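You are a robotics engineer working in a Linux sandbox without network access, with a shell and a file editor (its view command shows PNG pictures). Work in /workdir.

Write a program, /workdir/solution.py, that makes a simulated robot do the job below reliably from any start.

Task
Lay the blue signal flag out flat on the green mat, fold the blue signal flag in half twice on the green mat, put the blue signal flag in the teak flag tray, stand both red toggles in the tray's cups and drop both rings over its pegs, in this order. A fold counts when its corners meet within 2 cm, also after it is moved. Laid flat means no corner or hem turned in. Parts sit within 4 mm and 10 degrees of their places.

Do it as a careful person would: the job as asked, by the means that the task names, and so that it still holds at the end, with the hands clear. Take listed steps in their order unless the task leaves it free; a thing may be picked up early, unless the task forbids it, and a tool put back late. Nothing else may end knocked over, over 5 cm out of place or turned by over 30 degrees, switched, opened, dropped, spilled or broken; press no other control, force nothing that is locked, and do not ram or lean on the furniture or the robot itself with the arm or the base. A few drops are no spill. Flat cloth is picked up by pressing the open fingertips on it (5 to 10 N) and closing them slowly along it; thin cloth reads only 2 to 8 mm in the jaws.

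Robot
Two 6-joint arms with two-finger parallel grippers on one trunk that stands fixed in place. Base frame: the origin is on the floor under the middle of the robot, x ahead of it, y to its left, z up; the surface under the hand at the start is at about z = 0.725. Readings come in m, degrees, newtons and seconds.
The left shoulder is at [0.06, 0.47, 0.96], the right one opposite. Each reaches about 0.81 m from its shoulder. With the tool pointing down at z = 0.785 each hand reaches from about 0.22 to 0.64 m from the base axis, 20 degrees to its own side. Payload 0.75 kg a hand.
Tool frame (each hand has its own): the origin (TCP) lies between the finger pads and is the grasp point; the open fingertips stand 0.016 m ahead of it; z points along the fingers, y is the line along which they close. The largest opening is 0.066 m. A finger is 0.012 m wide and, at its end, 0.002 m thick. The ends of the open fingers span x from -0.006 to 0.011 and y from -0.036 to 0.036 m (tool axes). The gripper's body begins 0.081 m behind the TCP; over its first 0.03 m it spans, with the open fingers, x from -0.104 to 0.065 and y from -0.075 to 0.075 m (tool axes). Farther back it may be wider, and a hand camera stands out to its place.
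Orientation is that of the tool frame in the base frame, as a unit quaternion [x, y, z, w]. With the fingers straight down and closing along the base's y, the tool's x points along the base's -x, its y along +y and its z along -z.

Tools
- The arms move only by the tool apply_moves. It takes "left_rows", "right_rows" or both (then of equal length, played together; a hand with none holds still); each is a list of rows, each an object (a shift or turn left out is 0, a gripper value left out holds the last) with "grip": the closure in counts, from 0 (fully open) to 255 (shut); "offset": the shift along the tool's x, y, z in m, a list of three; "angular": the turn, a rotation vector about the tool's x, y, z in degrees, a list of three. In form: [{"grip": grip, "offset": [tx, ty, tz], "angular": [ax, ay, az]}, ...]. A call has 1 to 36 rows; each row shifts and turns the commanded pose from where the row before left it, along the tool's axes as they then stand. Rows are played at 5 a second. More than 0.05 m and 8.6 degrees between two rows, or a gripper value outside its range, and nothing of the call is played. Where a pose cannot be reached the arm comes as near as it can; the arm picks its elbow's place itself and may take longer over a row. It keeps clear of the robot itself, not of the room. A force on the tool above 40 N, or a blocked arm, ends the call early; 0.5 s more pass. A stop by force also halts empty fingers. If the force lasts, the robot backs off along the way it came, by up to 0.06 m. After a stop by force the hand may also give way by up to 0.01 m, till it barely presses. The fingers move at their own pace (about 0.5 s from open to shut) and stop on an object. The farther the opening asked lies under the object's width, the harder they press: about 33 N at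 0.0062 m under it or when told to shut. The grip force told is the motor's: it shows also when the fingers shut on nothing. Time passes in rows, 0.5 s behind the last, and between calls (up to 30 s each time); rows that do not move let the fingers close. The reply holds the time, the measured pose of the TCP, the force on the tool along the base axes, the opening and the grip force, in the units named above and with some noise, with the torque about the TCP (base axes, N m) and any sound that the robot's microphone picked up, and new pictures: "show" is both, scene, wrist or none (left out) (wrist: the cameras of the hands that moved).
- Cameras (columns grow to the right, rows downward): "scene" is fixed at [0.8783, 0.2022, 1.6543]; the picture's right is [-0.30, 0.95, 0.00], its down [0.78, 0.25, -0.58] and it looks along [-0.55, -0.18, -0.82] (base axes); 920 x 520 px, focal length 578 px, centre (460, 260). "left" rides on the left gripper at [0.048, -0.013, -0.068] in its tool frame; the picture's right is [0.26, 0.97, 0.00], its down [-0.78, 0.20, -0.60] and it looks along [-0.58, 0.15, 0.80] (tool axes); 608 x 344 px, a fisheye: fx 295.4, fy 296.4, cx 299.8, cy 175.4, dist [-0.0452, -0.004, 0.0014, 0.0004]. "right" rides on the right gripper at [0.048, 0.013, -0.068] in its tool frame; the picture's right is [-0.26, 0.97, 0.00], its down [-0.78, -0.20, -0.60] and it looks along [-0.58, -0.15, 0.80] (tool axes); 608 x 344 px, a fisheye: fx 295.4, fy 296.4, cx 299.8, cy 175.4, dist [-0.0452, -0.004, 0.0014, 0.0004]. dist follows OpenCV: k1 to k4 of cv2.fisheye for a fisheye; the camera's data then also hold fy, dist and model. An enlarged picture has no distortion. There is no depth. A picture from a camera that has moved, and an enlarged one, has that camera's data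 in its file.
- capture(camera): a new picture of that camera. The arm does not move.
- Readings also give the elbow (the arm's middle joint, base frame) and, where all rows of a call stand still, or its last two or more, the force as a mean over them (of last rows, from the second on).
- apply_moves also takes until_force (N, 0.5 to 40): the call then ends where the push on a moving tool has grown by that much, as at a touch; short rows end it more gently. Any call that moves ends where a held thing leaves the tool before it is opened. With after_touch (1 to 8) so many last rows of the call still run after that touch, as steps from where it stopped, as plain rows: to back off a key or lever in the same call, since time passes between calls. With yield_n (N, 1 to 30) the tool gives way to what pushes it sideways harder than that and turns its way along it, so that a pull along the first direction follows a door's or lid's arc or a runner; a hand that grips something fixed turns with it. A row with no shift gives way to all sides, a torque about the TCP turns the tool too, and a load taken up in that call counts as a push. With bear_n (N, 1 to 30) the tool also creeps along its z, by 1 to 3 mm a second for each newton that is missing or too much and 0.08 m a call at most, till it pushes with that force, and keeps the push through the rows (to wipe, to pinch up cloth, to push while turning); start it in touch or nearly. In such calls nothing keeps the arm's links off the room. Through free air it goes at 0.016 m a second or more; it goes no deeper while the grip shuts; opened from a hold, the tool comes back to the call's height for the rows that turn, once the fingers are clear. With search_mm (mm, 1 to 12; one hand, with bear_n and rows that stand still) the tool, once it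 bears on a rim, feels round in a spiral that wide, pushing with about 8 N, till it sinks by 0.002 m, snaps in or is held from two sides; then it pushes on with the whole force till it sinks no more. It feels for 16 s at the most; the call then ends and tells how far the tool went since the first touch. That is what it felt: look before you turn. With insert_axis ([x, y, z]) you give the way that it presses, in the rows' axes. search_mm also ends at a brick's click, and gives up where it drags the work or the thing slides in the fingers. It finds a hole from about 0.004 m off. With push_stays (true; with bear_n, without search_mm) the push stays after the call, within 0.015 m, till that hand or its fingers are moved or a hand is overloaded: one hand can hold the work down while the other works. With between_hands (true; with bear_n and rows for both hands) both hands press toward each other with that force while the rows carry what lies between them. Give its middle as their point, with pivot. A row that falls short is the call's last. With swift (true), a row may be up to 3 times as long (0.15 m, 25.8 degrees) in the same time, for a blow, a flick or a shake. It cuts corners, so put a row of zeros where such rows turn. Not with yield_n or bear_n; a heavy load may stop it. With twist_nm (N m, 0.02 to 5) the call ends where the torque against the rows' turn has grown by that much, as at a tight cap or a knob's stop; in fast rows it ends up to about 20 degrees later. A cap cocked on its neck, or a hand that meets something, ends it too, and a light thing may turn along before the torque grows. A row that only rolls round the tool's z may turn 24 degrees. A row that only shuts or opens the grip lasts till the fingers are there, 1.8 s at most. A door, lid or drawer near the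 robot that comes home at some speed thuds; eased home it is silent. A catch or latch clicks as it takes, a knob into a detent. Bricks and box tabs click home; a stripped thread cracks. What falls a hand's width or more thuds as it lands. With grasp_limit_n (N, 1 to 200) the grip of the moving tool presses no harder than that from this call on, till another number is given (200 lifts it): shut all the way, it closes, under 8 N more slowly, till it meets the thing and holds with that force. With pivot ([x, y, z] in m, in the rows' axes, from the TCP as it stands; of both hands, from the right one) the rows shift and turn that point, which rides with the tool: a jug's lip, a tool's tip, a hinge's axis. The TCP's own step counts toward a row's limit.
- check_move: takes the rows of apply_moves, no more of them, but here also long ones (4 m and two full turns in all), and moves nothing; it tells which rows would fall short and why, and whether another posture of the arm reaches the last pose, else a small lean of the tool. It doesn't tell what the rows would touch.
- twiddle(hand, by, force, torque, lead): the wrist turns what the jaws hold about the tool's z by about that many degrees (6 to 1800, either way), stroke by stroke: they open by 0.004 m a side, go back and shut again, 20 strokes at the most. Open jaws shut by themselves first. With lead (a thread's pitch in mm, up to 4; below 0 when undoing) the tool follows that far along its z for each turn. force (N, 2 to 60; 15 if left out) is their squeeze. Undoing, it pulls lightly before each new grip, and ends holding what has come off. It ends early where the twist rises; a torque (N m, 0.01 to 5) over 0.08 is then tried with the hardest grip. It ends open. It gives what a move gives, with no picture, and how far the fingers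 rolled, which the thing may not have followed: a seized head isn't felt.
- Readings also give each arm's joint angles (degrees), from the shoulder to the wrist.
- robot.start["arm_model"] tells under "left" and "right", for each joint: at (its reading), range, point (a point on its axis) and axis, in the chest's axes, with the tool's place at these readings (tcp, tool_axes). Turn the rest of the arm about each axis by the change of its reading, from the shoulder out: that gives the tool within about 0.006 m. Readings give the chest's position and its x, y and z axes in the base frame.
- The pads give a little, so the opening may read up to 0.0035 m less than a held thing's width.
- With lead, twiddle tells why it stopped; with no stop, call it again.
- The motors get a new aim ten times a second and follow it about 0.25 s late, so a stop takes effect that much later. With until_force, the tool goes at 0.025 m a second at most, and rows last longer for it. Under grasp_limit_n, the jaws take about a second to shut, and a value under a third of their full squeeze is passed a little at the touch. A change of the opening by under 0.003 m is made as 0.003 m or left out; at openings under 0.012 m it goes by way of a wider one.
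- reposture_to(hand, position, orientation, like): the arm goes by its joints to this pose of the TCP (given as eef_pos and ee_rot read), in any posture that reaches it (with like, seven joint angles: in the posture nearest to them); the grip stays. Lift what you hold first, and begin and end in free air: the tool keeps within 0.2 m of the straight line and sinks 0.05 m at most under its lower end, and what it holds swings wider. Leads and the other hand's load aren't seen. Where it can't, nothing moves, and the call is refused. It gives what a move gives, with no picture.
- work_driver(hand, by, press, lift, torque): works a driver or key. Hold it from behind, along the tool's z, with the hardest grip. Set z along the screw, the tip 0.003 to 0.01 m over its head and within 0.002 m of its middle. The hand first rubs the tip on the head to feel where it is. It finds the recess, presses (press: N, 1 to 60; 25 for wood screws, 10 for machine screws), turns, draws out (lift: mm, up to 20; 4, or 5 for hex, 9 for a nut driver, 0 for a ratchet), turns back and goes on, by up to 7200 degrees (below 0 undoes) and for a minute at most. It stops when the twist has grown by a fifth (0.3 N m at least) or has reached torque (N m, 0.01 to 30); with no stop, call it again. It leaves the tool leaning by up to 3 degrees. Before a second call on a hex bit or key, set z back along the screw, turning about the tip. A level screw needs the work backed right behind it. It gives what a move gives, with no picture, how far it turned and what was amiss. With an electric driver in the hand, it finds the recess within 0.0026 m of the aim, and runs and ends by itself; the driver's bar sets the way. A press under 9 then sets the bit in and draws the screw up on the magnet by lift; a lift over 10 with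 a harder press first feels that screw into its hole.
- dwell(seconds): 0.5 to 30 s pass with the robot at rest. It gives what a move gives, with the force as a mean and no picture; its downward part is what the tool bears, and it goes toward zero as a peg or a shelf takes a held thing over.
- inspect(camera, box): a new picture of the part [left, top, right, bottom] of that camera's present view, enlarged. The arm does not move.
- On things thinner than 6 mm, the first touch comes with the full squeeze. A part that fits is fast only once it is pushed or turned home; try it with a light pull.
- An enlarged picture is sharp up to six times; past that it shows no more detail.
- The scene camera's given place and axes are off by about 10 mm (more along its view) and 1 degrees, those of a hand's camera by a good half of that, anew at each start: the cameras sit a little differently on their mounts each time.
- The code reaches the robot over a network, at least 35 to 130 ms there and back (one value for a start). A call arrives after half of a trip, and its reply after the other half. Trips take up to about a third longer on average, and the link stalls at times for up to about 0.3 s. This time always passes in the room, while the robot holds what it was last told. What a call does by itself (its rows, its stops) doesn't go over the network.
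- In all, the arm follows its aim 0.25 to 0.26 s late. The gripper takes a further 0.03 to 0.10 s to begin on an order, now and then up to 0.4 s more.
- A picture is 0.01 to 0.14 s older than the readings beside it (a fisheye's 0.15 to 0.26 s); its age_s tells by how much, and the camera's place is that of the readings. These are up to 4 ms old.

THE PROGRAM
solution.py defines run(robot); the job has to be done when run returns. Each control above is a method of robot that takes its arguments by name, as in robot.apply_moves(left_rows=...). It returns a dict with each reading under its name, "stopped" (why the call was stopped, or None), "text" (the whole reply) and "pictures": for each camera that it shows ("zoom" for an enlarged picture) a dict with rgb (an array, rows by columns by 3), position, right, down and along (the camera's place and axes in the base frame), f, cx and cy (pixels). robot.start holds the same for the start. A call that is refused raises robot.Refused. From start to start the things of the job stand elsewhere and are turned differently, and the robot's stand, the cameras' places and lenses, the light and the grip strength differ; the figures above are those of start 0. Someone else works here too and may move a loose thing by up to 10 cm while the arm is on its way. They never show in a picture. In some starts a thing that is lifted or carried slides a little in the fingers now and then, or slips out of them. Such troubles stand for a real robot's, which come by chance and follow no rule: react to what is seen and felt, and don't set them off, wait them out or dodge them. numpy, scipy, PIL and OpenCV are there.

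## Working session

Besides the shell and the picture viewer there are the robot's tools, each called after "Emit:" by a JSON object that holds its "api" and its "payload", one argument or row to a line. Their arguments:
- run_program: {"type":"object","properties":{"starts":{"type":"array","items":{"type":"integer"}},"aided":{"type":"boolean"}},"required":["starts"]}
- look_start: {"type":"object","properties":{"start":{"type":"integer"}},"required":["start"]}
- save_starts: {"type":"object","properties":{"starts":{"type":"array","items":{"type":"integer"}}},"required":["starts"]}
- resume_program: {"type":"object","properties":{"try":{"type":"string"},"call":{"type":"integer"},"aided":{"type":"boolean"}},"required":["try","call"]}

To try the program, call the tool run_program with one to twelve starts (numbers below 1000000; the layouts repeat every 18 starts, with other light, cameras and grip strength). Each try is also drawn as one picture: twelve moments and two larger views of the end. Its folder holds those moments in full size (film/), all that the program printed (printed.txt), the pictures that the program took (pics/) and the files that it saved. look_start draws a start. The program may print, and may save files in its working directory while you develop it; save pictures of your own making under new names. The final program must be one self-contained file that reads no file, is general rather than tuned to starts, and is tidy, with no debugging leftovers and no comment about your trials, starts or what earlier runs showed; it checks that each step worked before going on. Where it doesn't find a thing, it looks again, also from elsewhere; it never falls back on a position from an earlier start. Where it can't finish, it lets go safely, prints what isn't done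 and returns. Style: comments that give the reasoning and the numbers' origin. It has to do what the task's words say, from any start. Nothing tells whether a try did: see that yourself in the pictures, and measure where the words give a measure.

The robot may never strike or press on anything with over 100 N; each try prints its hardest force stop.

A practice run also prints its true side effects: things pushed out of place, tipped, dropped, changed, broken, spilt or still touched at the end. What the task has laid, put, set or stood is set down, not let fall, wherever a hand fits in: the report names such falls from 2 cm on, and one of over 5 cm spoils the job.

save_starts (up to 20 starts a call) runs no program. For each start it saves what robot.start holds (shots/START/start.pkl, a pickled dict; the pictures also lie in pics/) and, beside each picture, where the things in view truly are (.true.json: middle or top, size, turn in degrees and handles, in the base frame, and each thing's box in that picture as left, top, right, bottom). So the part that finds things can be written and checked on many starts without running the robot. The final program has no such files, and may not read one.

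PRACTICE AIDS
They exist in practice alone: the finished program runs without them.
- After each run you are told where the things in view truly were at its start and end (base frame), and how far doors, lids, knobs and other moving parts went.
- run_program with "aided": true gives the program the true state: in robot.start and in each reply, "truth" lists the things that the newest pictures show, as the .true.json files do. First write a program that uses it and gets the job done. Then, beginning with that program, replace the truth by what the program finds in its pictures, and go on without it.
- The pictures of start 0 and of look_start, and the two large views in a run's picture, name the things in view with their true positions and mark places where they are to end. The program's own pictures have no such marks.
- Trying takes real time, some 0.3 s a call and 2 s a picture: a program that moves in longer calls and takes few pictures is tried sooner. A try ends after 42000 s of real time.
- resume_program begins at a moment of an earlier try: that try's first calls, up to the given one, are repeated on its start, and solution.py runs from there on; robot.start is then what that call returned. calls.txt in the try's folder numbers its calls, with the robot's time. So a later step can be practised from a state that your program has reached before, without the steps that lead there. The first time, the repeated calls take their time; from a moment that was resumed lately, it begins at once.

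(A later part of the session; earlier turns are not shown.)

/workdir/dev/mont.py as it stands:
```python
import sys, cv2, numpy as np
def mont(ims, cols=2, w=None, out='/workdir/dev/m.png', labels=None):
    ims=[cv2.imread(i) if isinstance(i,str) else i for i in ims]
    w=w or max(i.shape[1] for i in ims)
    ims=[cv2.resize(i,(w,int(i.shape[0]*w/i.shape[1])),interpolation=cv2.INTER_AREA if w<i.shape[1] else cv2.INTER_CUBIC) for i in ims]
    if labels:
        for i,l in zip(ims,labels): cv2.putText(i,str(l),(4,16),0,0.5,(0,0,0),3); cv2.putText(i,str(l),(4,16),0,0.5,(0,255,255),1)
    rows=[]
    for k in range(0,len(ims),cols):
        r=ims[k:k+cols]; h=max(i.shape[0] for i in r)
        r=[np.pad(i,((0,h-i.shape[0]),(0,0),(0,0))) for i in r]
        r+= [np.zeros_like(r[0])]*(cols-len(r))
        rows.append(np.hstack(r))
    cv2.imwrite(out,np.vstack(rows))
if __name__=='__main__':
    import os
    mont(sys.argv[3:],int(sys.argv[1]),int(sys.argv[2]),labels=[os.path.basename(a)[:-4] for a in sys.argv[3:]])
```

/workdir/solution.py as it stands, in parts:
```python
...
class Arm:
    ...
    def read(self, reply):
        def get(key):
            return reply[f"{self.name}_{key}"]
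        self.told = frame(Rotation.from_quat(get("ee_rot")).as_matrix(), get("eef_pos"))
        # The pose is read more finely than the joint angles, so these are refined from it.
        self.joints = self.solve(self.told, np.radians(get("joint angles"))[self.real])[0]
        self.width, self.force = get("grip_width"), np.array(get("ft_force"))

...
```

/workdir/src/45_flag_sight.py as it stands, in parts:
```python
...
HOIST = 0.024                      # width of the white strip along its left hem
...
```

```bash
cd /workdir; cat src/45_flag_sight.py src/46_tray_sight.py src/50_tray.py
```

```text
# ---------------------------------------------------------------- seeing the flag

FLAG = np.array([0.300, 0.378])    # depth and width of the spread flag, measured
HOIST = 0.024                      # width of the white strip along its left hem
# The corners' order: near left, near right, far right, far left.
DIAGONALS = np.array([[-1, 1, 0], [-1, -1, 0], [1, -1, 0], [1, 1, 0]])


class Border:
    """Where the flag ends in a picture: points on the table, with outward normals.

    White is much like the grey table, so it counts as flag only on a given mat.
    """

    def __init__(self, view, middle, half, step, mat=None):
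        plan = Plan(view, middle, half, TABLE + 0.001, step)
        rgb = smooth(plan.rgb)
        cloth, green = is_blue(rgb), is_green(rgb)
        if mat is not None and green.any():
            white = rgb.min(2) > 1.35 * np.median(rgb[green, 1])
            cloth = closed(cloth | white & mat.covers(plan.points, 0.003), 3)
        cloth = sum(blobs(opened(cloth, 1), 3e-4 / step ** 2), np.zeros(cloth.shape))
        p, n = edges(smooth(255 * cloth, 1.5), 20)
        inside, outside = (sample(rgb, p + n * d / step) for d in (0.005, -0.005))
        # Where the black robot lies outside, it only hides the flag.
        free = is_green(outside) | (outside[:, 0] > 0.6 * inside[:, 2])
        self.points = plan.world(p[free]) * [1, 1, 0] + TABLE * UP
        self.normals = np.c_[-n[free], np.zeros(free.sum())]
        self.step = step

    def extreme(self, way):
        return self.points[np.argmax(self.points @ way)] if len(self.points) else None

    def hem(self, start, along, out, length, within):
        """The hem that runs about so from start, as (point, direction), or None."""
        s, d = (self.points - start) @ along, (self.points - start) @ out
        keep = (self.normals @ out > 0.85) & (s > 0.005) & (s < length) & (np.abs(d) < within)
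        s, d = s[keep], d[keep]
        if len(s) < 5:
            return None
        # Of all slopes up to 11 degrees, take the line that has most points within 1.5 mm.
        offsets = np.sort(d - np.linspace(-0.2, 0.2, 21)[:, None] * s)
        votes = np.array([np.searchsorted(o, o + 0.003) - np.arange(len(o)) for o in offsets])
        i, j = np.unravel_index(np.argmax(votes), votes.shape)
        on = np.abs(d - (i - 10) * 0.02 * s - offsets[i, j] - 0.0015) < 0.002
        if on.sum() * self.step < max(0.012, 0.2 * length):
            return None
        s, d = s[on], d[on]
        # A short piece tells little about the slope, which then stays as expected.
        slope = np.mean((s - s.mean()) * d) / (s.var() + 0.008 ** 2)
        return start + (d.mean() - slope * s.mean()) * out, unit(along + slope * out)


class Corner:
    """A corner of the flag, with the directions in which its side hem and cross hem leave it."""

    def __init__(self, point, along, inward):
        self.point, self.along, self.inward = at(point, TABLE), unit(along), unit(inward)

    def spot(self, along, inward, height=0.0):
        return self.point + along * self.along + inward * self.inward + height * UP

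    def seen(self, view, within=0.025, lengths=(0.1, 0.1)):
        """This corner as the picture shows it, where the lines of its hems cross; or None.

        A curled tip misleads, so the lines are better than the tip itself.
        """
        strip = HOIST if self.inward[1] < 0 else 0.0
        border = Border(view, self.spot(0.04, 0.04 + strip), 0.1, 0.0007)
        start = self.spot(0, strip)
        side = border.hem(start, self.along, -self.inward, lengths[0], within)
        cross = border.hem(start, self.inward, -self.along, lengths[1], within)
        if side is None or cross is None:
            return None
        steps = np.linalg.solve(np.c_[side[1], -cross[1]][:2], (cross[0] - side[0])[:2])
        return Corner(side[0] + steps[0] * side[1] - strip * cross[1], side[1], cross[1])

    def upper(self, view):
        """Where an upper layer's corner lies inside this one, as (along, inward), or None.

        The cut edge of a side hem shows as a hairline: pale on blue, and blue on white.
        """
        s, d = np.meshgrid(np.arange(-0.004, 0.06, 0.0002), np.arange(-0.004, 0.022, 0.0002))
        points = self.spot(s[..., None], d[..., None], 0.003)
        rgb = smooth(sample(view.rgb, view.pixels(points)), 0.8)
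        r, g, b = channels(rgb)
        white = self.inward[1] < 0
        tint = (b - r) / b if white else r / b
        ground = cv2.morphologyEx(tint, cv2.MORPH_OPEN, disc(4))
        if white:
            cloth = (ground < 0.15) & ~is_green(rgb) & (g > 0.5 * np.percentile(g, 90))
        else:
            cloth = (ground < 0.5) & (b > 0.5 * np.percentile(b, 90))
        hair = (tint - ground > 0.045) & ~grown(~closed(cloth, 3), 4)
        lines = [part & hair for part in blobs(grown(hair, 3))]
        lines = [line for line in lines if np.hypot(np.ptp(s[line]), np.ptp(d[line])) > 0.007]
        if not lines:
            return None
        line = np.any(lines, axis=0)
        end = line & (s < s[line].min() + 0.001)
        return np.array([s[end].min(), d[end].mean()])


def corners_from(points):
    """The four corners of a quadrilateral, given as points in the usual order."""
    return [Corner(points[i], points[3 - i] - points[i], points[i ^ 1] - points[i]) for i in range(4)]


def rough_flag(rig, mat):
    """The flag's corners from the scene camera, as its farthest points along the diagonals."""
    border = Border(rig.look(rig.scene), (0.48, 0.0), np.array([0.29, 0.48]), 0.002, mat)
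    if len(border.points) < 100:
        return None
    return corners_from([border.extreme(way) for way in DIAGONALS])
# ---------------------------------------------------------------- seeing rigid things

class Outline:
    """The rim of a mask in a picture, as points where its rays meet the table."""

    def __init__(self, view, mask, is_ground):
        p, n = edges(smooth(255 * mask, 1.2), 25)
        size = np.array(mask.shape[::-1])
        keep = np.all((p > 5) & (p < size - 6), axis=1) & is_ground(sample(smooth(view.rgb), p - 4 * n))
        self.points = view.on_level(p[keep][::2], TABLE)[:, :2]
        self.eye = view.eye

    def misses(self, body):
        """How far each point lies outside the shadow that a convex body casts from the camera."""
        shadow = self.eye + (body - self.eye) * ((TABLE - self.eye[2]) / (body[:, 2:] - self.eye[2]))
        hull = shadow[cv2.convexHull(shadow[:, :2].astype(np.float32), returnPoints=False)[:, 0], :2]
        normals = unit((np.roll(hull, -1, 0) - hull)[:, ::-1] * [1, -1])
        return (self.points @ normals.T - np.sum(hull * normals, 1)).max(1)


def fit_body(outlines, body, guess, scales):
    """The numbers for which body(numbers) fits the outlines, and the share of points that agree."""
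    def misses(x):
        return np.concatenate([o.misses(body(x)) for o in outlines])
    x = np.array(guess, float)
    if len(misses(x)) < 15:
        return x, 0.0
    for scale in scales:
        x = least_squares(misses, x, loss="cauchy", f_scale=scale, x_scale="jac", max_nfev=25).x
    return x, np.mean(np.abs(misses(x)) < 2 * scales[-1])


def box_corners(low, high):
    return np.array(list(itertools.product(*zip(low, high))), float)


class Tray:
    """The tray's place: middle x, y and turn. Its axes are ahead (away from its ledge) and left.

    All its measures were taken from close pictures.
    """
    BODY = np.vstack([box_corners([-0.0925, -0.125, 0], [0.1425, 0.125, 0.032]),
                      box_corners([-0.1425, -0.123, 0], [-0.0925, 0.123, 0.006])])
    FLOOR = 0.006                  # the top of its floor and of its ledge
    INSIDE = np.array([0.025, 0.0, FLOOR])
    HALF_INSIDE = np.array([0.1115, 0.119])
    CUPS = np.array([[-0.1155, 0.033, 0.022], [-0.1155, 0.093, 0.022]])
    PEGS = np.array([[-0.1155, -0.093, 0.030], [-0.1155, -0.033, 0.030]])

    def __init__(self, place):
        self.place = np.array(place, float)
        self.pose = frame(turn(UP * self.place[2]), at(self.place, TABLE))
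        self.yaw = np.degrees(self.place[2])

    def world(self, points):
        return apply(self.pose, points)

    def seen(self, views):
        """The tray as these pictures show it near this place, or None."""
        def is_ground(rgb):
            return ~is_wood(rgb) & (is_green(rgb) | (rgb.min(-1) > 70))
        outlines = []
        for view in views:
            wood = opened(closed(is_wood(smooth(view.rgb)), 2), 2)
            outline = Outline(view, wood, is_ground)
            near = np.abs(outline.misses(self.world(self.BODY))) < 0.11
            # The table's wooden rim begins at x = 0.21 and at y = -0.59.
            outline.points = outline.points[near & np.all(outline.points > [0.215, -0.58], axis=1)]
            outlines.append(outline)
        place, share = fit_body(outlines, lambda x: Tray(x).world(self.BODY), self.place,
                                (0.03, 0.008, 0.002))
        return Tray(place) if share > 0.45 else None


def wooden_things(view):
    """The plan points of each wooden thing on the table, the largest first."""
    plan = Plan(view, (0.47, 0.0), np.array([0.28, 0.6]), TABLE + 0.01, 0.003)
    wood = opened(closed(is_wood(smooth(plan.rgb)), 2), 6)
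    return [plan.points[part] for part in blobs(wood, 600)]


def rough_tray(view):
    things = wooden_things(view)
    # The tray covers 0.07 m2, four times as much as the board.
    if not things or len(things[0]) * 0.003 ** 2 < 0.027:
        return None
    middle, _, angle = cv2.minAreaRect(things[0][:, :2].astype(np.float32))
    return Tray([*middle, np.radians(wrapped(angle, 90))]).seen([view])
# ---------------------------------------------------------------- moving the tray

def resting_place(arm):
    """Out of the other hand's way and out of the scene camera's view of the mat."""
    return tips_at([0.29, arm.side * 0.36, TABLE + 0.16], attitude(0, 0))


def lookout(arm, target, distance, yaw, lean=0.0):
    """The pose from which the hand camera sees the target just clear of the fingertips."""
    R = attitude(yaw, lean)
    sight = unit([-0.30, arm.side * 0.12, 0.95])
    return frame(R, target - R @ (sight * distance + [0.048, -arm.side * 0.013, -0.068]))


class TrayKeeper:
    """Knows where the tray is, slides it aside for the work and brings it back afterwards."""

    def __init__(self, rig):
        self.rig, self.tray = rig, None
        self.moved = np.zeros(3)       # by the robot; what others do to it is theirs to answer for

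    def find(self, closely=True):
        """Look for the tray afresh, and refine what the scene camera shows by the right hand's."""
        rig, arm = self.rig, self.rig.right
        scene = rig.look(rig.scene)
        tray = rough_tray(scene) or self.tray
        if tray is None or closely:
            places = [(0.4, -0.33), (0.4, -0.45)] if tray is None else [tray.world([-0.03, 0, 0])] * 2
            for place, yaw in zip(places, (0, 60)):
                view = rig.peer({arm: lookout(arm, at(place, TABLE), 0.3, yaw, -5)}, jaws={arm: JAW})[arm]
                dbg('keep', rig, 'tray', view)
                guess = tray or rough_tray(view)
                found = guess and (guess.seen([scene, view]) or guess.seen([view]))
                if found:
                    break
            else:
                raise Trouble("the tray is not to be found")
            tray = found
        self.tray = tray
        dbg('tray', rig, tray)
        return tray

    def slide(self, change):
        """Take the tray by its right wall and change its place (x, y, turn) by so much."""
        rig, arm = self.rig, self.rig.right
        for _ in range(3):
            before = self.tray
            grasps = [tips_at(tray.world([0.02, -0.122, 0.016]), attitude(tray.yaw))
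                      for tray in (before, Tray(before.place + change))]
            rig.travel({arm: shifted(grasps[0], UP * 0.03)}, jaws={arm: 0.03})
            rig.move({arm: grasps[0]}, 0.06)
            rig.hold([arm], 3, jaws={arm: 0})
            dbg('arm', rig, 'wall', arm)
            # The wall is 6 mm thick.
            if arm.width > 0.002:
                rig.move({arm: grasps[1]}, 0.07)
            dbg('arm', rig, 'slid', arm)
            rig.hold([arm], 2, jaws={arm: 0.024})
            self.tray = Tray(before.place + change)
            done = self.find().place - before.place
            self.moved, change = self.moved + done, change - done
            if np.linalg.norm(change[:2]) < 0.018 and abs(change[2]) < np.radians(12):
                return
        raise Trouble("the tray does not slide as it should")

    def make_room(self, near, right):
        """Clear the flag's place, given by its near and right hems, and the way to the pegs."""
        corners = self.tray.world(Tray.BODY)
        rim = np.linspace(corners[:, None], corners[None], 12).reshape(-1, 3)
        # Beside the near corners the tilted right hand needs 75 mm, elsewhere 30 mm do.
        gaps = np.where(rim[:, 0] < near + 0.13, 0.075, 0.03)
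        aside = min(0.0, np.min(right - gaps - rim[:, 1]))
        # Over a peg the hand camera has to stay 25 mm clear of the robot's platform.
        sockets = self.tray.world(np.vstack([Tray.CUPS, Tray.PEGS]))
        ahead = max(0.0, PLATFORM[0] + 0.088 - sockets[:, 0].min())
        if np.hypot(ahead, aside) > 0.008:
            self.slide(np.array([ahead, aside - 0.005 * (aside < 0), 0.0]))

    def put_back(self):
        if np.linalg.norm(self.moved[:2]) > 0.025 or abs(self.moved[2]) > np.radians(15):
            self.find()
            self.slide(-self.moved)
```

```bash
cd /workdir; cat src/60_flag.py
```

```text
# ---------------------------------------------------------------- spreading and folding

AHEAD, LEFT = np.array([1.0, 0.0, 0.0]), np.array([0.0, 1.0, 0.0])
BITE = 0.028        # the inner finger starts so far inside a hem that it scoops up
EDGE = 0.016        # and so far from the side hem, so that it holds the corner too
SCOOP_LEAN = 8
TUNE = dict(short=0.018, height=0.015, dip=0.0003, fast=False, pull=0.002, lead=0.011, carry=0.055, tilt2=20)


def choose_places(rig, mat):
    """Where to spread the flag and where to fold it, each as (near hem, middle line).

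    It is spread wholly on the mat. For the folds it may have to lie a little off it,
    so that both hands reach its far corners and the left hand its right end.
    """
    things = wooden_things(rig.look(rig.scene))
    board = [part[:, 1].min() for part in things if part[:, 1].min() > mat.place[1]]
    clutter = min(board, default=mat.place[1] + MAT[1] / 2) - 0.012

    def costs(near, middle):
        hands = [(arm, tips_at([near + 0.29, middle + arm.side * 0.173, TABLE],
                               attitude(-arm.side * 90, SCOOP_LEAN))) for arm in rig.arms]
        hands.append((rig.left, tips_at([near + 0.06, middle - 0.149, TABLE], attitude(90, -36))))
        strain = max(0.0, max(arm.stretch(T) for arm, T in hands) - REACH + 0.006)
        off = np.abs([near + FLAG[0] / 2, middle] - mat.place[:2])
        overhang = np.maximum(off - (MAT - FLAG) / 2 + 0.005, 0).sum()
        crowding = max(0.0, middle + FLAG[1] / 2 - clutter)
        liking = 0.01 * abs(near - 0.27) + 0.01 * abs(middle - mat.place[1] - 0.015)
        return 20 * crowding + liking + 10 * overhang + strain, 20 * crowding + liking + overhang + 10 * strain

    places = list(itertools.product(np.arange(0.255, 0.33, 0.005), mat.place[1] + np.arange(-0.08, 0.08, 0.005)))
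    return [np.array(places[i]) for i in np.argmin([costs(*place) for place in places], axis=0)]


def view_sides(rig, corners):
    """Each hand's picture of its side of the flag."""
    hems = {rig.left: (corners[0], corners[3]), rig.right: (corners[1], corners[2])}
    return rig.peer({arm: lookout(arm, (a.spot(0, 0.02) + b.spot(0, 0.02)) / 2, 0.24, bearing(a.inward))
                     for arm, (a, b) in hems.items()}, jaws={arm: JAW for arm in hems})


def survey(rig, mat, corners):
    """Look at the flag from both sides: its outermost points, and its corners if it lies flat."""
    views = view_sides(rig, corners)
    dbg('keep', rig, 'sides', *views.values())
    middle = np.mean([c.point for c in corners], axis=0)
    borders = {arm: Border(view, middle + LEFT * arm.side * 0.13, np.array([0.24, 0.16]), 0.001, mat)
               for arm, view in views.items()}
    sides = [rig.left, rig.right, rig.right, rig.left]
    tips = [borders[arm].extreme(way) for arm, way in zip(sides, DIAGONALS)]
    if any(tip is None for tip in tips):
        return None, False
    outer = corners_from(tips)
    # Off the mat the white strip is not told from the table, hence the wide search.
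    exact = [corner.seen(views[arm], 0.04, (0.14, 0.08)) for corner, arm in zip(outer, sides)]
    dbg('corners', rig, 'outer', outer)
    dbg('corners', rig, 'exact', exact)
    if any(corner is None for corner in exact):
        return outer, False
    p = np.array([corner.point for corner in exact])
    lengths = np.linalg.norm(p - np.roll(p, 1, 0), axis=1)
    # A corner that is turned in would leave a gap; one that only curls up moves 12 mm at most.
    whole = all(np.linalg.norm(tip - corner) < 0.016 or not mat.covers(corner, 0.006)
                for tip, corner in zip(tips, p))
    if whole and np.abs(lengths - np.tile(FLAG, 2)).max() < 0.014:
        return exact, True
    return outer, False


def spread(rig, corners, place, station):
    """Press on both side hems, so far from the near corners, and draw them apart to the place."""
    force, goals, ends = 6.0, {}, {}
    # On the left the finger has to stay on the white strip, clear of the pleats.
    for arm, corner, inset in zip(rig.arms, corners, (0.012, 0.02)):
        corner.inward = -arm.side * np.cross(UP, corner.along)
        goals[arm] = tips_at(corner.spot(station, inset), attitude(bearing(corner.inward), 10))
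    rig.travel(lifted(goals, 0.05), 0.05)
    press(rig, goals, force, {arm: JAW for arm in goals}, 0.004, 0.008)
    for arm, corner in zip(rig.arms, corners):
        inset = (tips_of(arm.pose) - corner.point) @ corner.inward
        # The hands run on by about 6 mm, which takes the cloth just taut.
        y = place[1] + arm.side * (FLAG[1] / 2 - 0.006 - inset)
        ends[arm] = tips_at([place[0] + 0.004 + station, y, TABLE], attitude(-arm.side * 90, 10))
    drag(rig, ends, force)
    let_up(rig, rig.arms)
    return corners_from([at(place + [FLAG[0] / 2, 0] + way[:2] * FLAG / 2, TABLE) for way in DIAGONALS])


def lay_flat(rig, mat, place, corners=None):
    """Bring the flag to lie flat at the place, and return its corners."""
    for station in (0.135, 0.15, 0.2, 0.1, None):
        flat = False
        if corners:
            corners, flat = survey(rig, mat, corners)
        if not corners:
            corners = rough_flag(rig, mat)
            if corners:
                corners, flat = survey(rig, mat, corners)
        dbg('state', rig, f'flat={flat}', [])
        if not corners:
            rig.travel({arm: resting_place(arm) for arm in rig.arms})
            continue
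        middle = np.mean([corner.point for corner in corners], axis=0)[:2]
        skew = bearing(corners[0].point - corners[1].point) - 90
        if flat and np.abs(middle - place - [FLAG[0] / 2, 0]).max() < 0.016 and abs(skew) < 3:
            return corners
        if station:
            corners = spread(rig, corners, place, station)
    raise Trouble("the flag does not lie flat")


def scoop(rig, corners, bite):
    """Take up the cross hem at these corners.

    The inner finger slides the cloth against the outer one, which stands on the mat.
    """
    opening = bite + 0.008
    goals = {arm: dipped(tips_at(c.spot(bite - opening / 2, EDGE), attitude(bearing(c.inward), SCOOP_LEAN)),
                         -c.along, TUNE['dip'], opening) for arm, c in corners.items()}
    stages = [[opening], [opening - 0.006], [opening - 0.012]]
    stages += [[opening - 0.026, 0, 0]] if TUNE['fast'] else [[opening - 0.019], [0, 0]]
    stroke(rig, goals, 10.0, {arm: stages for arm in goals}, 0.0015)


def take_far_corners(rig, corners):
    """Get each far corner into its hand; returns how far inside its side hem each hand holds."""
    wanted, insets = {rig.left: corners[3], rig.right: corners[2]}, {}
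    for attempt in range(4):
        views = rig.peer({arm: tips_at(c.spot(0.01, EDGE + 0.01, 0.06), attitude(bearing(c.inward), SCOOP_LEAN))
                          for arm, c in wanted.items()}, 0.05, jaws={arm: JAW for arm in wanted})
        dbg('keep', rig, 'far', *views.values())
        seen = {arm: c.seen(views[arm], lengths=(0.1, 0.07)) for arm, c in wanted.items()}
        dbg('corners', rig, 'far', [None, None, seen.get(rig.right), seen.get(rig.left)])
        if None in seen.values():
            if not insets:
                return None
            seen = wanted
        scoop(rig, seen, BITE + 0.002 * attempt)
        dbg('state', rig, '1shut', rig.arms)
        for arm, corner in seen.items():
            if arm.width > 0.0004:
                insets[arm] = (tips_of(arm.pose) - corner.point) @ corner.inward
        wanted = {arm: corner for arm, corner in seen.items() if arm not in insets}
        if not wanted:
            return insets
        rig.hold(list(wanted), 2, jaws={arm: 0.012 for arm in wanted})
        let_up(rig, list(wanted))
    raise Trouble("a far corner of the flag does not come up")


def fold_forward(rig, insets):
    """Carry the held far hem over onto the near one; returns the near corners."""
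    arms = rig.arms
    tips = {arm: tips_of(arm.pose) for arm in arms}
    across = unit((tips[rig.left] - tips[rig.right]) * [1, 1, 0])
    ahead = np.cross(across, UP)
    span = np.linalg.norm(tips[rig.left] - tips[rig.right]) + TUNE['pull']
    near = {arm: Corner(tips[arm] - ahead * (FLAG[0] - BITE) + arm.side * across * insets[arm],
                        ahead, -arm.side * across) for arm in arms}

    def hands(distance, height, tilt):
        """Both hands so far from the near hem and parallel to it, their tops leaning toward it."""
        spots = [near[arm].spot(0, insets[arm]) for arm in arms]
        way = unit(spots[0] - spots[1])
        middle = np.mean(spots, axis=0) + np.cross(way, UP) * distance + UP * height
        return {arm: tips_at(middle + arm.side * way * span / 2,
                             tilted(attitude(bearing(-arm.side * way), SCOOP_LEAN), np.cross(UP, way), tilt))
                for arm in arms}

    def arc(degrees):
        # The arc is flattened on both slopes, so that the hanging cloth never pulls at the rest.
        angle = np.radians(degrees)
        radius = (0.142 - BITE) * (1 - 0.13 * abs(np.sin(2 * angle)))
        return hands(0.140 - radius * np.sin(angle), radius * np.cos(angle) + 0.008,
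                     25 * np.clip((degrees + 45) / 90, 0, 1))

    first = hands(FLAG[0] - BITE - 0.012, 0.04, 0)
    for poses, within in (([first, arc(-45), arc(-20), arc(0), arc(25)], 0.03), ([arc(50), arc(66)], 0.012)):
        reply = rig.move({arm: [p[arm] for p in poses] for arm in arms}, 0.1, rest=1, show="wrist")
        dbg('state', rig, '1arc', arms)
        if min(arm.width for arm in arms) < 0.0003:
            raise Trouble("the flag slipped from a hand during the first fold")
        for arm in arms:
            view = View(reply["pictures"][arm.name], arm, arm.joints)
            dbg('keep', rig, '1arc', view)
            near[arm] = near[arm].seen(view, within, (0.06, 0.05)) or near[arm]
        dbg('corners', rig, 'near', list(near.values()))
    for tilt in range(25, -10, -3):
        end = hands(TUNE['short'], TUNE['height'], tilt)
        if min(map(platform_gap, end.values())) > 0.018:
            break
    rig.move(end, 0.05)
    rig.settle(end, 0.002, 1)
    dbg('state', rig, '1laid', arms)
    lay_down(rig, end, -near[rig.left].along, BITE + 0.007)
    dbg('state', rig, '1free', arms)
    return near


def view_layers(rig, corners):
    """Measure these corners of the doubled flag; returns them, and where the upper ones lie inside."""
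    views = rig.peer({arm: tips_at(c.spot(0.015, 0.0, 0.062), attitude(bearing(c.inward), 12))
                      for arm, c in corners.items()}, 0.05, jaws={arm: JAW for arm in corners})
    seen, gaps = {}, {}
    for arm, corner in corners.items():
        seen[arm] = corner = corner.seen(views[arm], lengths=(0.08, 0.07))
        dbg('keep', rig, 'layers', views[arm])
        if corner is None:
            return None, None
        zoom = rig.close_up(arm, views[arm], [corner.spot(s, d) for s in (-0.01, 0.06) for d in (-0.01, 0.03)])
        dbg('keep', rig, 'layersz', zoom)
        gaps[arm] = corner.upper(zoom)
        dbg('upper', rig, arm, corner, gaps[arm])
    return seen, gaps


def even_hems(rig, corners):
    """Where the upper corner has fallen short, draw the two layers together between the fingertips."""
    for attempt in range(3):
        corners, gaps = view_layers(rig, corners)
        if corners is None:
            raise Trouble("the corners of the first fold are not where they were laid")
        short = {arm: gap for arm, gap in gaps.items() if gap is not None and gap[0] > 0.009}
        if not short or attempt == 2:
            return corners, gaps
        goals, stages = {}, {}
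        count = int(np.ceil(min(max(gap[0] for gap in short.values()), 0.03) / 0.009))
        for arm, gap in short.items():
            corner, opening = corners[arm], np.clip(gap[0] + 0.017, 0.03, 0.06)
            T = tips_at(corner.spot(0.002 + opening / 2, gap[1] + 0.010), attitude(bearing(corner.inward)))
            goals[arm] = dipped(T, -corner.along, 0.0005, opening)
            stages[arm] = [[opening - min(gap[0] - 0.002, 0.03) * i / count] for i in range(count + 1)]
        stroke(rig, goals, 8.0, stages, 0.0015, 0.018)
        let_up(rig, list(goals))
        dbg('state', rig, 'micro', list(goals))


def take_right_end(rig, corner, gap):
    """Get both layers of the right end between the right hand's fingers, by their faces.

    The left hand raises a ruck close to the end, and the right one slides a finger into it.
    """
    left, right = rig.arms
    corner.along = -np.cross(UP, corner.inward)
    # The nearer finger has to stand on both layers.
    middle = np.clip(gap[0], 0, 0.015) + 0.007 + JAW / 2
    R, opening = tilted(attitude(bearing(corner.along)), corner.inward, -35), 0.04

    def finger_at(inward, height, width):
        """The pose with the lower fingertip at this place in front of the ruck or in it."""
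        upward = R[:, 1] * np.sign(R[2, 1])
        return tips_at(corner.spot(middle, inward, height) + upward * width / 2 - 0.0025 * R[:, 0], R)

    ruck = tips_at(corner.spot(middle, 0.04 + np.clip(gap[1], 0, 0.006)), attitude(bearing(corner.inward), -36))
    rig.travel({left: shifted(ruck, UP * 0.05 + corner.inward * 0.02), right: finger_at(-0.03, 0.04, opening)},
               0.06, jaws={left: JAW, right: opening})
    stroke(rig, {left: ruck}, 8.0, {left: [[JAW], [0.058], [0.04]]}, clear=0.012)
    dbg('state', rig, '2ruck', rig.arms)
    rig.move({right: finger_at(-0.012, 0.004, opening)}, 0.08)
    rig.settle({right: finger_at(-0.012, 0.004, opening)}, 0.001, 3)
    dbg('zoom', rig, '2before', right)
    rig.move({right: finger_at(0.015, 0.004, opening)}, 0.04)
    dbg('state', rig, '2in', [right])
    rig.move({right: finger_at(0.019, 0.005, 0)}, 0.02, jaws={right: 0}, rest=2)
    dbg('state', rig, '2shut', [right])
    dbg('zoom', rig, '2shut', right)
    rig.run({left: [left.joints] * 2}, push={left: -UP})
    rig.move({left: [shifted(left.pose, UP * up + corner.inward * away)
                     for up, away in ((0.006, 0), (0.03, 0.02), (0.12, 0.2))]}, 0.2)
    # One layer reads 0.8 mm.
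    if right.width > 0.00125:
        return True
    rig.move({right: finger_at(0.015, 0.004, opening)}, 0.04, jaws={right: opening})
    rig.move({right: [finger_at(-0.012, 0.004, opening), finger_at(-0.03, 0.04, opening)]}, 0.06)
    return False


def fold_sideways(rig, mat, end):
    """Carry the held right end over onto the left end, whose near corner is given."""
    left, right = rig.arms
    half, radius = FLAG[1] / 2 - 0.012, 0.162
    # The right hand does not reach far to the left, so it first draws the flag toward itself,
    # as far as leaves the fold on the mat.
    meet = max(0.02, mat.place[1] - MAT[1] / 2 + half + 0.003)
    start = tips_of(right.pose)

    def hand(x, y, height, tilt):
        return tips_at([x, y, TABLE + height], tilted(attitude(0, 10), LEFT, tilt))

    drawn = min(start[1] + 0.008, meet - 0.251) if end.point[1] > meet else start[1]
    path = [shifted(right.pose, UP * 0.04 + LEFT * 0.008), hand(start[0], start[1] + 0.01, 0.09, -20),
            hand(start[0], (start[1] + drawn) / 2, radius + 0.015, -10), hand(start[0], drawn, radius + 0.015, -10)]
    rig.move({right: path, left: [between(left.pose, shifted(left.pose, LEFT * 0.18), s) for s in (0.5, 1, 1, 1)]}, 0.1)
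    dbg('state', rig, '2drag', [right])
    end = Corner([start[0] - 0.033, min(meet, end.point[1])], AHEAD, -LEFT)
    tilt = TUNE['tilt2']
    while tilt > -10 and right.stretch(hand(start[0], end.point[1] - 0.011, 0.016, tilt)) > REACH:
        tilt -= 2

    def arc(degrees):
        angle = np.radians(degrees)
        reach = radius * (1 - 0.13 * np.sin(2 * angle))
        return hand(end.point[0] + 0.027, end.point[1] - half + reach * np.sin(angle),
                    reach * np.cos(angle) + 0.012, tilt * min(1, degrees / 50))

    for stations, within in (((0, 25), 0.04), ((50, 70), 0.02)):
        reply = rig.move({right: [arc(d) for d in stations]}, 0.1, rest=1, show="wrist")
        dbg('state', rig, '2arc', [right])
        if right.width < 0.00125:
            raise Trouble("the flag slipped from the hand during the second fold")
        view = View(reply["pictures"]["right"], right, right.joints)
        dbg('keep', rig, '2arc', view)
        end = end.seen(view, within, (0.06, 0.07)) or end
        dbg('corners', rig, 'end', [end])
    goal = {right: hand(end.point[0] + 0.025, end.point[1] - TUNE['lead'], 0.016, tilt)}
    dbg('zoom', rig, '2at70', right)
    rig.move(goal, 0.05)
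    rig.settle(goal, 0.002, 2)
    dbg('state', rig, '2laid', [right])
    dbg('zoom', rig, '2laid', right)
    lay_down(rig, goal, LEFT, 0.029)
    dbg('state', rig, '2free', [right])
    return end


def stow(rig, keeper, end):
    """Pinch the folded flag at its second fold and draw it over the rim into the tray."""
    arm = rig.right
    middle = end.spot(0.075, 0.09)
    view = rig.peer({arm: lookout(arm, end.spot(0.04, 0.13), 0.24, 0)}, jaws={arm: JAW})[arm]
    dbg('keep', rig, 'bundle', view)
    border = Border(view, middle, 0.2, 0.001)
    # The fold is a roll whose outermost line lies about 20 mm above the mat.
    points = view.eye + (border.points - view.eye) * (1 - 0.02 / (view.eye[2] - TABLE))
    points = points[(np.abs(points[:, 0] - middle[0]) < 0.04) & (border.normals[:, 1] < -0.8)]
    points = points[points[:, 1] < middle[1]]
    if len(points) < 10:
        raise Trouble("the folded flag is not where it was laid")
    edge = at((middle[0], np.percentile(points[:, 1], 20)), TABLE)
    dbg('log', 'edge', edge, end.point)
    opening = 0.044
    T = dipped(tips_at(edge + LEFT * (0.032 - opening / 2), attitude(0, 10)), -LEFT, 0.0007, opening)
    rig.travel({arm: shifted(T, UP * 0.07)}, 0.07, jaws={arm: opening})
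    stroke(rig, {arm: T}, 5.0, {arm: [[opening], [0.032, 0.02, 0, 0, 0]]}, 0.003, 0.04)
    dbg('state', rig, '3shut', [arm])
    dbg('wrist', rig, '3shut', arm)
    if arm.width < 0.002:
        raise Trouble("the folded flag does not come up")
    tray, height = keeper.tray, TUNE['carry']

    def hand(left, height, tilt):
        point = tray.world(Tray.INSIDE * [1, 0, 0] + [0, left, height])
        return tips_at(point, tilted(attitude(tray.yaw, 10), -tray.pose[:3, 1], tilt))

    first = tips_at(tips_of(T) + UP * 0.04, tilted(T[:3, :3], -LEFT, 10))
    path = [first, hand(0.16, height, 25), hand(0.06, height, 20), hand(-0.073, 0.04, 5), hand(-0.073, 0.018, 5)]
    rig.move({arm: path}, 0.08)
    dbg('state', rig, '3in', [arm])
    rig.hold([arm], 2, jaws={arm: 0.03})
    view = rig.peer({arm: lookout(arm, tray.world([-0.03, 0, 0]), 0.28, tray.yaw, -5)}, jaws={arm: JAW})[arm]
    dbg('keep', rig, 'stowed', view)
    dbg('state', rig, 'TRAY', [arm])


def do_flag(rig, mat, keeper):
    on_mat, for_folds = choose_places(rig, mat)
    dbg('log', 'places', on_mat, for_folds, mat.place)
    keeper.find()
    keeper.make_room(for_folds[0], min(on_mat[1], for_folds[1]) - FLAG[1] / 2)
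    corners = lay_flat(rig, mat, on_mat)
    dbg('state', rig, 'FLAT', [])
    if np.abs(on_mat - for_folds).max() > 0.012:
        corners = lay_flat(rig, mat, for_folds, spread(rig, corners, for_folds, 0.15))
    insets = take_far_corners(rig, corners) or take_far_corners(rig, lay_flat(rig, mat, for_folds))
    if not insets:
        raise Trouble("the far corners of the flag are not to be seen")
    corners, gaps = even_hems(rig, fold_forward(rig, insets))
    dbg('state', rig, 'FOLD1', [])
    right = rig.right
    for attempt in range(3):
        if take_right_end(rig, corners[right], np.full(2, 0.005) if gaps[right] is None else gaps[right]):
            break
        seen, gaps = view_layers(rig, {right: corners[right]})
        if seen is None or attempt == 2:
            raise Trouble("the end of the doubled flag does not come up")
        corners.update(seen)
    end = fold_sideways(rig, mat, corners[rig.left])
    dbg('fold2', rig, end)
    stow(rig, keeper, end)
```

```bash
cd /workdir; cat dev/devtools.py dev/y1.py dev/build.py; ls dev/cal; ls runs | tail -5
```

```text
import pickle, os, time, traceback
np.set_printoptions(suppress=True,linewidth=200,precision=4)
_f=open("log.txt","w")
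def log(*a):
    _f.write(" ".join(str(i) for i in a)+"\n"); _f.flush()
def thing(r,name): return [t for t in r.get('truth',[]) if t['name']==name]
def logflag(rig,tag=''):
    f=thing(rig.reply,'blue signal flag')
    if f: f=f[0]; log('   flag',tag,f['own_corners'],'open',f['lies_open'],'top',f['top_z'])
    return f
def logarm(rig,tag,goals=None):
    for a in goals or rig.arms:
        log(f"{tag:9s}{a.name[0]} t{rig.reply['t']:.1f} tip",tips_of(a.pose).round(4),'err',((tips_of(a.pose)-tips_of(goals[a]))*1000).round(1) if goals else '','F',a.force,'w',a.width,rig.reply[a.name+'_grasp_force'],rig.reply['stopped'] or '')
def save_cal(rig,mat,name='cal.pkl'):
    pickle.dump(dict(bal=[c.balance for c in [rig.scene]+rig.arms],fingers=[a.fingers for a in rig.arms],mat=mat.place,scene=rig.scene.mount,arms={a.name:(a.offsets,a.mount,a.command,a.grip) for a in rig.arms}),open(name,'wb'))
def load_cal(rig,name,cmd=False):
    d=pickle.load(open(name,'rb')); rig.scene.mount=d['scene']
    for c,b in zip([rig.scene]+rig.arms,d['bal']): c.balance=b
    for a,f in zip(rig.arms,d['fingers']): a.fingers=f
    for a in rig.arms:
        a.offsets,a.mount=d['arms'][a.name][:2]
        if cmd: a.command,a.grip=d['arms'][a.name][2:]
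    return Mat(*d['mat'])

_n=[0]
def snap(rig,tag,c=(0.42,0.02),half=0.26,z=TABLE):
    P=rig.scene_view.pixels(np.array([[c[0]+a*half*0.8,c[1]+b*half,z] for a in(-1,1) for b in(-1,1)]))
    v=rig.look(rig.scene,np.r_[np.maximum(P.min(0),0),np.minimum(P.max(0),[919,519])])
    keep(v,tag); return v
def keep(v,tag):
    _n[0]+=1; cv2.imwrite(f's{_n[0]:02d}_{tag}.jpg',np.clip(v.rgb[...,::-1],0,255).astype(np.uint8))
START=int(os.getcwd().split('start')[-1].split('_')[0])
VIEWS=[]; DEV=dict(off=np.zeros(2))
def pack(v): return dict(rgb=np.clip(v.rgb,0,255).astype(np.uint8),focal=v.focal,centre=v.centre,dist=v.dist,pose=v.pose,who=v.owner.name,tool=getattr(v.owner,'pose',None),width=getattr(v.owner,'width',None))
def mm(x): return (np.asarray(x)*1000).round().astype(int).tolist()
def truth(rig,name='blue signal flag'):
    if rig.reply.get('truth'): DEV['truth']=rig.reply['truth']
    return [t for t in DEV.get('truth',[]) if t['name']==name]
def true_corners(rig):
    f=truth(rig); return np.array(f[0]['own_corners'])+np.r_[DEV['off'],0] if f else None
def dbg(kind,*a):
    if kind=='log': return log('  ',*a)
    rig=a[0]; t=f"t{rig.reply['t']:.0f}"
    if kind=='state':
        C=true_corners(rig); s=''
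        if C is not None:
            f=truth(rig)[0]; D=np.linalg.norm(C[:,None]-C,axis=2)*1000
            s=f"C {mm(C-UP*TABLE)} d03 {D[0,3]:.0f} d12 {D[1,2]:.0f} MAX {D.max():.0f} open {f['lies_open']} top {f['top_z']}".replace(', ',',')
        log(f"S {a[1]:8s}",t,*[f"{x.name[0]}{mm(tips_of(x.pose)-UP*TABLE)}w{x.width*1000:.1f}".replace(', ',',') for x in a[2]],s,(rig.reply['stopped'] or '')[:50])
    elif kind=='stroke': log('     stroke',*[f"{x.name[0]} {np.degrees(np.arcsin(x.pose[2,1])-a[2][x]):.2f} z{(tips_of(x.pose)[2]-TABLE)*1000:.1f} F{x.force[2]:.0f} w{x.width*1000:.1f} |" for x in a[1]],(rig.reply['stopped'] or '')[:50])
    elif kind=='keep':
        truth(rig)
        for v in a[2:]: keep(v,a[1]+v.owner.name[0]); VIEWS.append((a[1],pack(v),DEV.get('truth'),DEV['off']))
    elif kind=='zoom': dbg('keep',rig,a[1],rig.look(a[2],(120,0,480,220)))
    elif kind=='wrist': dbg('keep',rig,a[1],rig.look(a[2]))
    elif kind=='corners':
        C=true_corners(rig)
        log('   V',a[1],*[None if c is None else mm((c.point-(0 if C is None else C[i]))[:2]) for i,c in enumerate(a[2])])
    elif kind=='upper':
        C=true_corners(rig); arm,c,g=a[1:]; i=0 if c.inward[1]<0 else 1
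        log('   V upper',arm.name[0],None if g is None else mm(g),'' if C is None else f"true {mm([(C[3-i]-c.point)@c.along,(C[3-i]-c.point)@c.inward])} corner err {mm((c.point-C[i])[:2])}")
    elif kind=='tray':
        T=truth(rig,'teak flag tray'); log('   V tray',t,mm(a[1].place[:2]),round(a[1].yaw,1),'' if not T else f"err {mm(a[1].place[:2]-T[0]['centre'][:2]-DEV['off'])} {a[1].yaw-T[0]['yaw']-90:.1f}")
    elif kind=='arm': x=a[2]; log(f"   A {a[1]:8s}",t,x.name[0],((tips_of(x.pose)-UP*TABLE)*1000).round(1),f"w{x.width*1000:.1f}",'F',x.force,(rig.reply['stopped'] or '')[:60],*a[3:])
    elif kind in globals(): globals()[kind](*a)
def begin(robot):
    """fresh start or resumed try"""
    path=f'/workdir/dev/cal/{START}.pkl'
    if robot.start['t']>1:
        s0=pickle.load(open('/workdir/shots/0/start.pkl','rb'))
        for k in ('arm_model','chest axes','chest position'): robot.start.setdefault(k,s0[k])
    rig=Rig(robot)
    if os.path.exists(path) and (robot.start['t']>1 or DEV.get('cached',True)):
        mat=load_cal(rig,path)
        for x in rig.arms: x.grip=255*(1-x.width/JAW)
    else:
        mat=calibrate(rig); save_cal(rig,mat)
    import json
    T=json.load(open(f'/workdir/shots/{START%18}/pics/000_scene.true.json'))['things']
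    DEV['off']=mat.place[:2]-[t for t in T if t['name']=='green mat'][0]['top'][:2]
    return rig,mat
def guarded(f):
    def run(robot):
        try: f(robot)
        except Trouble as e: log('TROUBLE',e); print('TROUBLE',e)
        except Exception: log(traceback.format_exc()); print('CRASH')
        finally: pickle.dump(VIEWS,open('views.pkl','wb'))
    return run
def fold2(rig,end):
    R=rig.right
    v=rig.peer({R:tips_at(end.spot(0.012,0.015,0.062),attitude(0,12))},0.06,jaws={R:JAW})[R]; dbg('keep',rig,'2see',v)
    dbg('keep',rig,'2seez',rig.close_up(R,v,[end.spot(s,d) for s in(-.025,.05) for d in(-.025,.05)])); dbg('state',rig,'FOLD2',[])
@guarded
def run(robot):
    rig,mat=begin(robot)
    k=START//18%12 if START<216 else START%12
    TUNE.update(fast=k%2==1,short=[0.018,0.014,0.018][k%3],height=[0.015,0.015,0.02,0.02][k%4],carry=[0.055,0.09,0.13][k//4],tilt2=[20,20,10][k%3])
    log('mode',TUNE)
    keeper=TrayKeeper(rig)
    try: do_flag(rig,mat,keeper)
    except Trouble as e:
        log('TROUBLE',e); print('TROUBLE',e); rig.hold(rig.arms,2,jaws={a:JAW for a in rig.arms})
    rig.travel({a:resting_place(a) for a in rig.arms})
    keeper.put_back()
"""build.py [experiment.py ...]: solution.py = src/*.py (+ dev helpers + experiment); without arguments dbg() lines are dropped"""
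import sys,glob,re
s='\n\n'.join(open(f).read() for f in sorted(glob.glob('/workdir/src/*.py')))
clean=re.sub(r'(?m)^ *dbg\(.*\n','',s)
open('/workdir/dev/sol.py','w').write(clean)
if len(sys.argv)>1: s+='\n\n'+open('/workdir/dev/devtools.py').read()+'\n\n'+'\n\n'.join(open(f).read() for f in sys.argv[1:])
else: s=clean
open('/workdir/solution.py','w').write(s)
compile(s,'solution.py','exec')
0.pkl
108.pkl
126.pkl
144.pkl
162.pkl
18.pkl
180.pkl
198.pkl
36.pkl
54.pkl
72.pkl
90.pkl
022_start126
023_start126
024_start126
025_start126
026_start126
```

```bash
cd /workdir; cat dev/fake.py; cat dev/t_hair.py | head -40; cat dev/carve.py | head -30
```

```text
"""A kinematic stand-in for syntax/reach checks: replays pictures, moves perfectly."""
import pickle,sys,os,numpy as np,json
from scipy.spatial.transform import Rotation as Rot
class Fake:
    class Refused(Exception): pass
    def __init__(s,start):
        s.start=pickle.load(open(f'/workdir/shots/{start}/start.pkl','rb')); s.start['truth']=json.load(open(f'/workdir/shots/{start}/pics/000_scene.true.json'))['things']; s.r=dict(s.start)
    def apply_moves(s,**k):
        r=dict(s.r)
        for h in('left','right'):
            p=np.array(r[h+'_eef_pos']);R=Rot.from_quat(r[h+'_ee_rot']);rows=k.get(h+'_rows',[]); assert len(rows)<=36
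            for w in rows:
                assert np.linalg.norm(w['offset'])<=0.05*(3 if k.get('swift') else 1) and np.linalg.norm(w['angular'])<=8.6*(3 if k.get('swift') else 1) and 0<=w.get('grip',0)<=255,w
                p=p+R.apply(w['offset']);R=R*Rot.from_rotvec(w['angular'],degrees=True); r['t']+=0.2/len([x for x in k if x.endswith('rows')])
                a=s.arms[h]; q,ok=a.solve(s.S.frame(R.as_matrix(),p),np.radians(r[h+'_joint angles'])[a.real]); 
                if not ok: print('unreachable',h,p)
                J=np.zeros(7);J[a.real]=np.degrees(q);r[h+'_joint angles']=J
                if 'grip' in w: r[h+'_grip_width']=0.066*(1-w['grip']/255)
            r[h+'_eef_pos']=p;r[h+'_ee_rot']=R.as_quat(); r[h+'_ft_force']=[0,0,s.arms[h].felt]
        r['t']+=0.5; s.r=r; return r
    def capture(s,camera): return s.r
    def inspect(s,camera,box): return {'pictures':{'zoom':s.start['pictures'][camera]}}
if __name__=='__main__':
    st=int(sys.argv[1]); d=f'/tmp/fake_start{st}'; os.makedirs(d,exist_ok=True); os.chdir(d); sys.path.insert(0,'/workdir')
    import solution as S
    f=Fake(st%18); f.S=S; f.arms={h:S.Arm(h,f.start) for h in('left','right')}
    for a in f.arms.values(): a.felt=0
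    S.STIFFNESS=S.STIFFNESS*1e4; S.STICTION=S.STICTION*1e-3; S.bear=lambda *a:None
    def cal(rig):
        for a in rig.arms: a.fingers=None
        return S.Mat(*f.start['truth'][1]['top'][:2],0)
    S.FAKE=True; S.calibrate=cal; S.load_cal=lambda rig,*a,**k: cal(rig); S.run(f); print('t',f.r['t'])
import sys,pickle,json,time,glob; sys.path.insert(0,'/workdir/dev'); from carve import *
from mont import mont
X=np.array([1.,0,0]); Y=np.array([0,1.,0]); ims=[]
for s in (18,108,126,144,198):
    off=pickle.load(open(f'runs/010_start{s}/cal.pkl','rb'))['mat'][:2]-[0.415,0.005]
    for tag,cam,d,f in pickle.load(open(f'runs/021_start{s}/views.pkl','rb'))[:9]:
        if not f or cam=='scene' or tag not in('m1',): continue
        C=np.array(f[0]['own_corners'])+np.r_[off,0]; v=mk(d); i=0 if cam[0]=='l' else 1; inw=-Y if i==0 else Y
        self=Corner(C[i],X,inw); step=0.0002
        s_, d_ = np.meshgrid(np.arange(-0.006, 0.06, step), np.arange(-0.006, 0.026, step))
        rgb=sample(v.rgb, v.pixels(self.spot(s_[..., None], d_[..., None], 0.003)))
        r,_,b=channels(smooth(rgb,0.8)); tint=(b-r)/b if i==0 else r/b
        g=cv2.morphologyEx(tint,cv2.MORPH_OPEN,disc(4)); h=np.clip((tint-g)*2000,0,255)
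        im=np.clip(rgb[...,::-1],0,255).astype(np.uint8).copy(); e=C[3-i]-self.point; cv2.circle(im,(int((e[0]+.006)/step),int((e@inw+.006)/step)),3,(0,0,255))
        ims+=[im,np.dstack([h]*3).astype(np.uint8)]
mont(ims,4,450)
import pickle,sys,numpy as np,cv2
sys.path.insert(0,'/workdir/dev'); from sol import *
def mk(d):
    v=View.__new__(View); v.rgb=d['rgb'].astype(np.float32); v.focal=d['focal']; v.centre=d['centre']; v.dist=d['dist']; v.pose=d['pose']; v.eye=v.pose[:3,3]; return v
if __name__=='__main__':
    g=np.stack(np.meshgrid(np.arange(-.14,.09,.002),np.arange(-.1,.1,.002),np.arange(-.24,.03,.002),indexing='ij'),-1)
    bad=np.zeros(g.shape[:3],int)
    for s in (0,108,18):
        out,parts=pickle.load(open(f'/workdir/runs/008_start{s}/hand.pkl','rb'))
        for d,T in out:
            v=mk(d); rgb=smooth(v.rgb); mx=rgb.max(2); mn=rgb.min(2)
            fg=(mx<110)&(mx-mn<0.22*mx+6)
            fg=grown(closed(fg,2),1)
            p=v.pixels(apply(T,g)); ins=v.shows(apply(T,g))
            p=np.clip(p.round().astype(int),0,np.array(fg.shape[::-1])-1)
            bad+=ins&~fg[p[...,1],p[...,0]]
    H=bad<=1
    np.save('/workdir/dev/hull.npy',g[H])
    ims=[]
    for ax,(a,b) in ((1,(0,2)),(0,(1,2)),(2,(0,1))):
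        im=np.clip(H.sum(ax)*8+H.any(ax)*60,0,255).astype(np.uint8).T
        im=cv2.cvtColor(cv2.resize(im,None,fx=5,fy=5,interpolation=0),cv2.COLOR_GRAY2BGR)
        o=g[0,0,0]
        for t in np.arange(-.24,.1,.02):
            u=int((t-o[a])/.002*5); w=int((t-o[b])/.002*5)
            cv2.line(im,(u,0),(u,2000),(0,90,0)); cv2.line(im,(0,w),(2000,w),(0,90,0))
            cv2.putText(im,str(round(t*1000)),(u,10),0,.35,(0,255,255)); cv2.putText(im,str(round(t*1000)),(0,w),0,.35,(0,255,255))
        ims.append(np.pad(im,((0,680-im.shape[0]),(0,0),(0,0))))
    cv2.imwrite('/workdir/dev/m.png',np.hstack(ims))
```

```bash
cd /workdir; python3 - <<'E'
import re
p='src/45_flag_sight.py'; s=open(p).read()
s=s.replace("""        s, d = np.meshgrid(np.arange(-0.004, 0.06, 0.0002), np.arange(-0.004, 0.022, 0.0002))
""","""        white = self.inward[1] < 0
        s, d = np.meshgrid(np.arange(-0.004, 0.06, 0.0002),
                           np.arange(-0.004, HOIST - 0.006 if white else 0.022, 0.0002))
""").replace("""        white = self.inward[1] < 0
        tint =""","""        tint =""")
open(p,'w').write(s)
E
python3 dev/build.py dev/y1.py; python3 -m pyflakes solution.py 2>&1 | head
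```

```text
python3.13: No module named pyflakes
```

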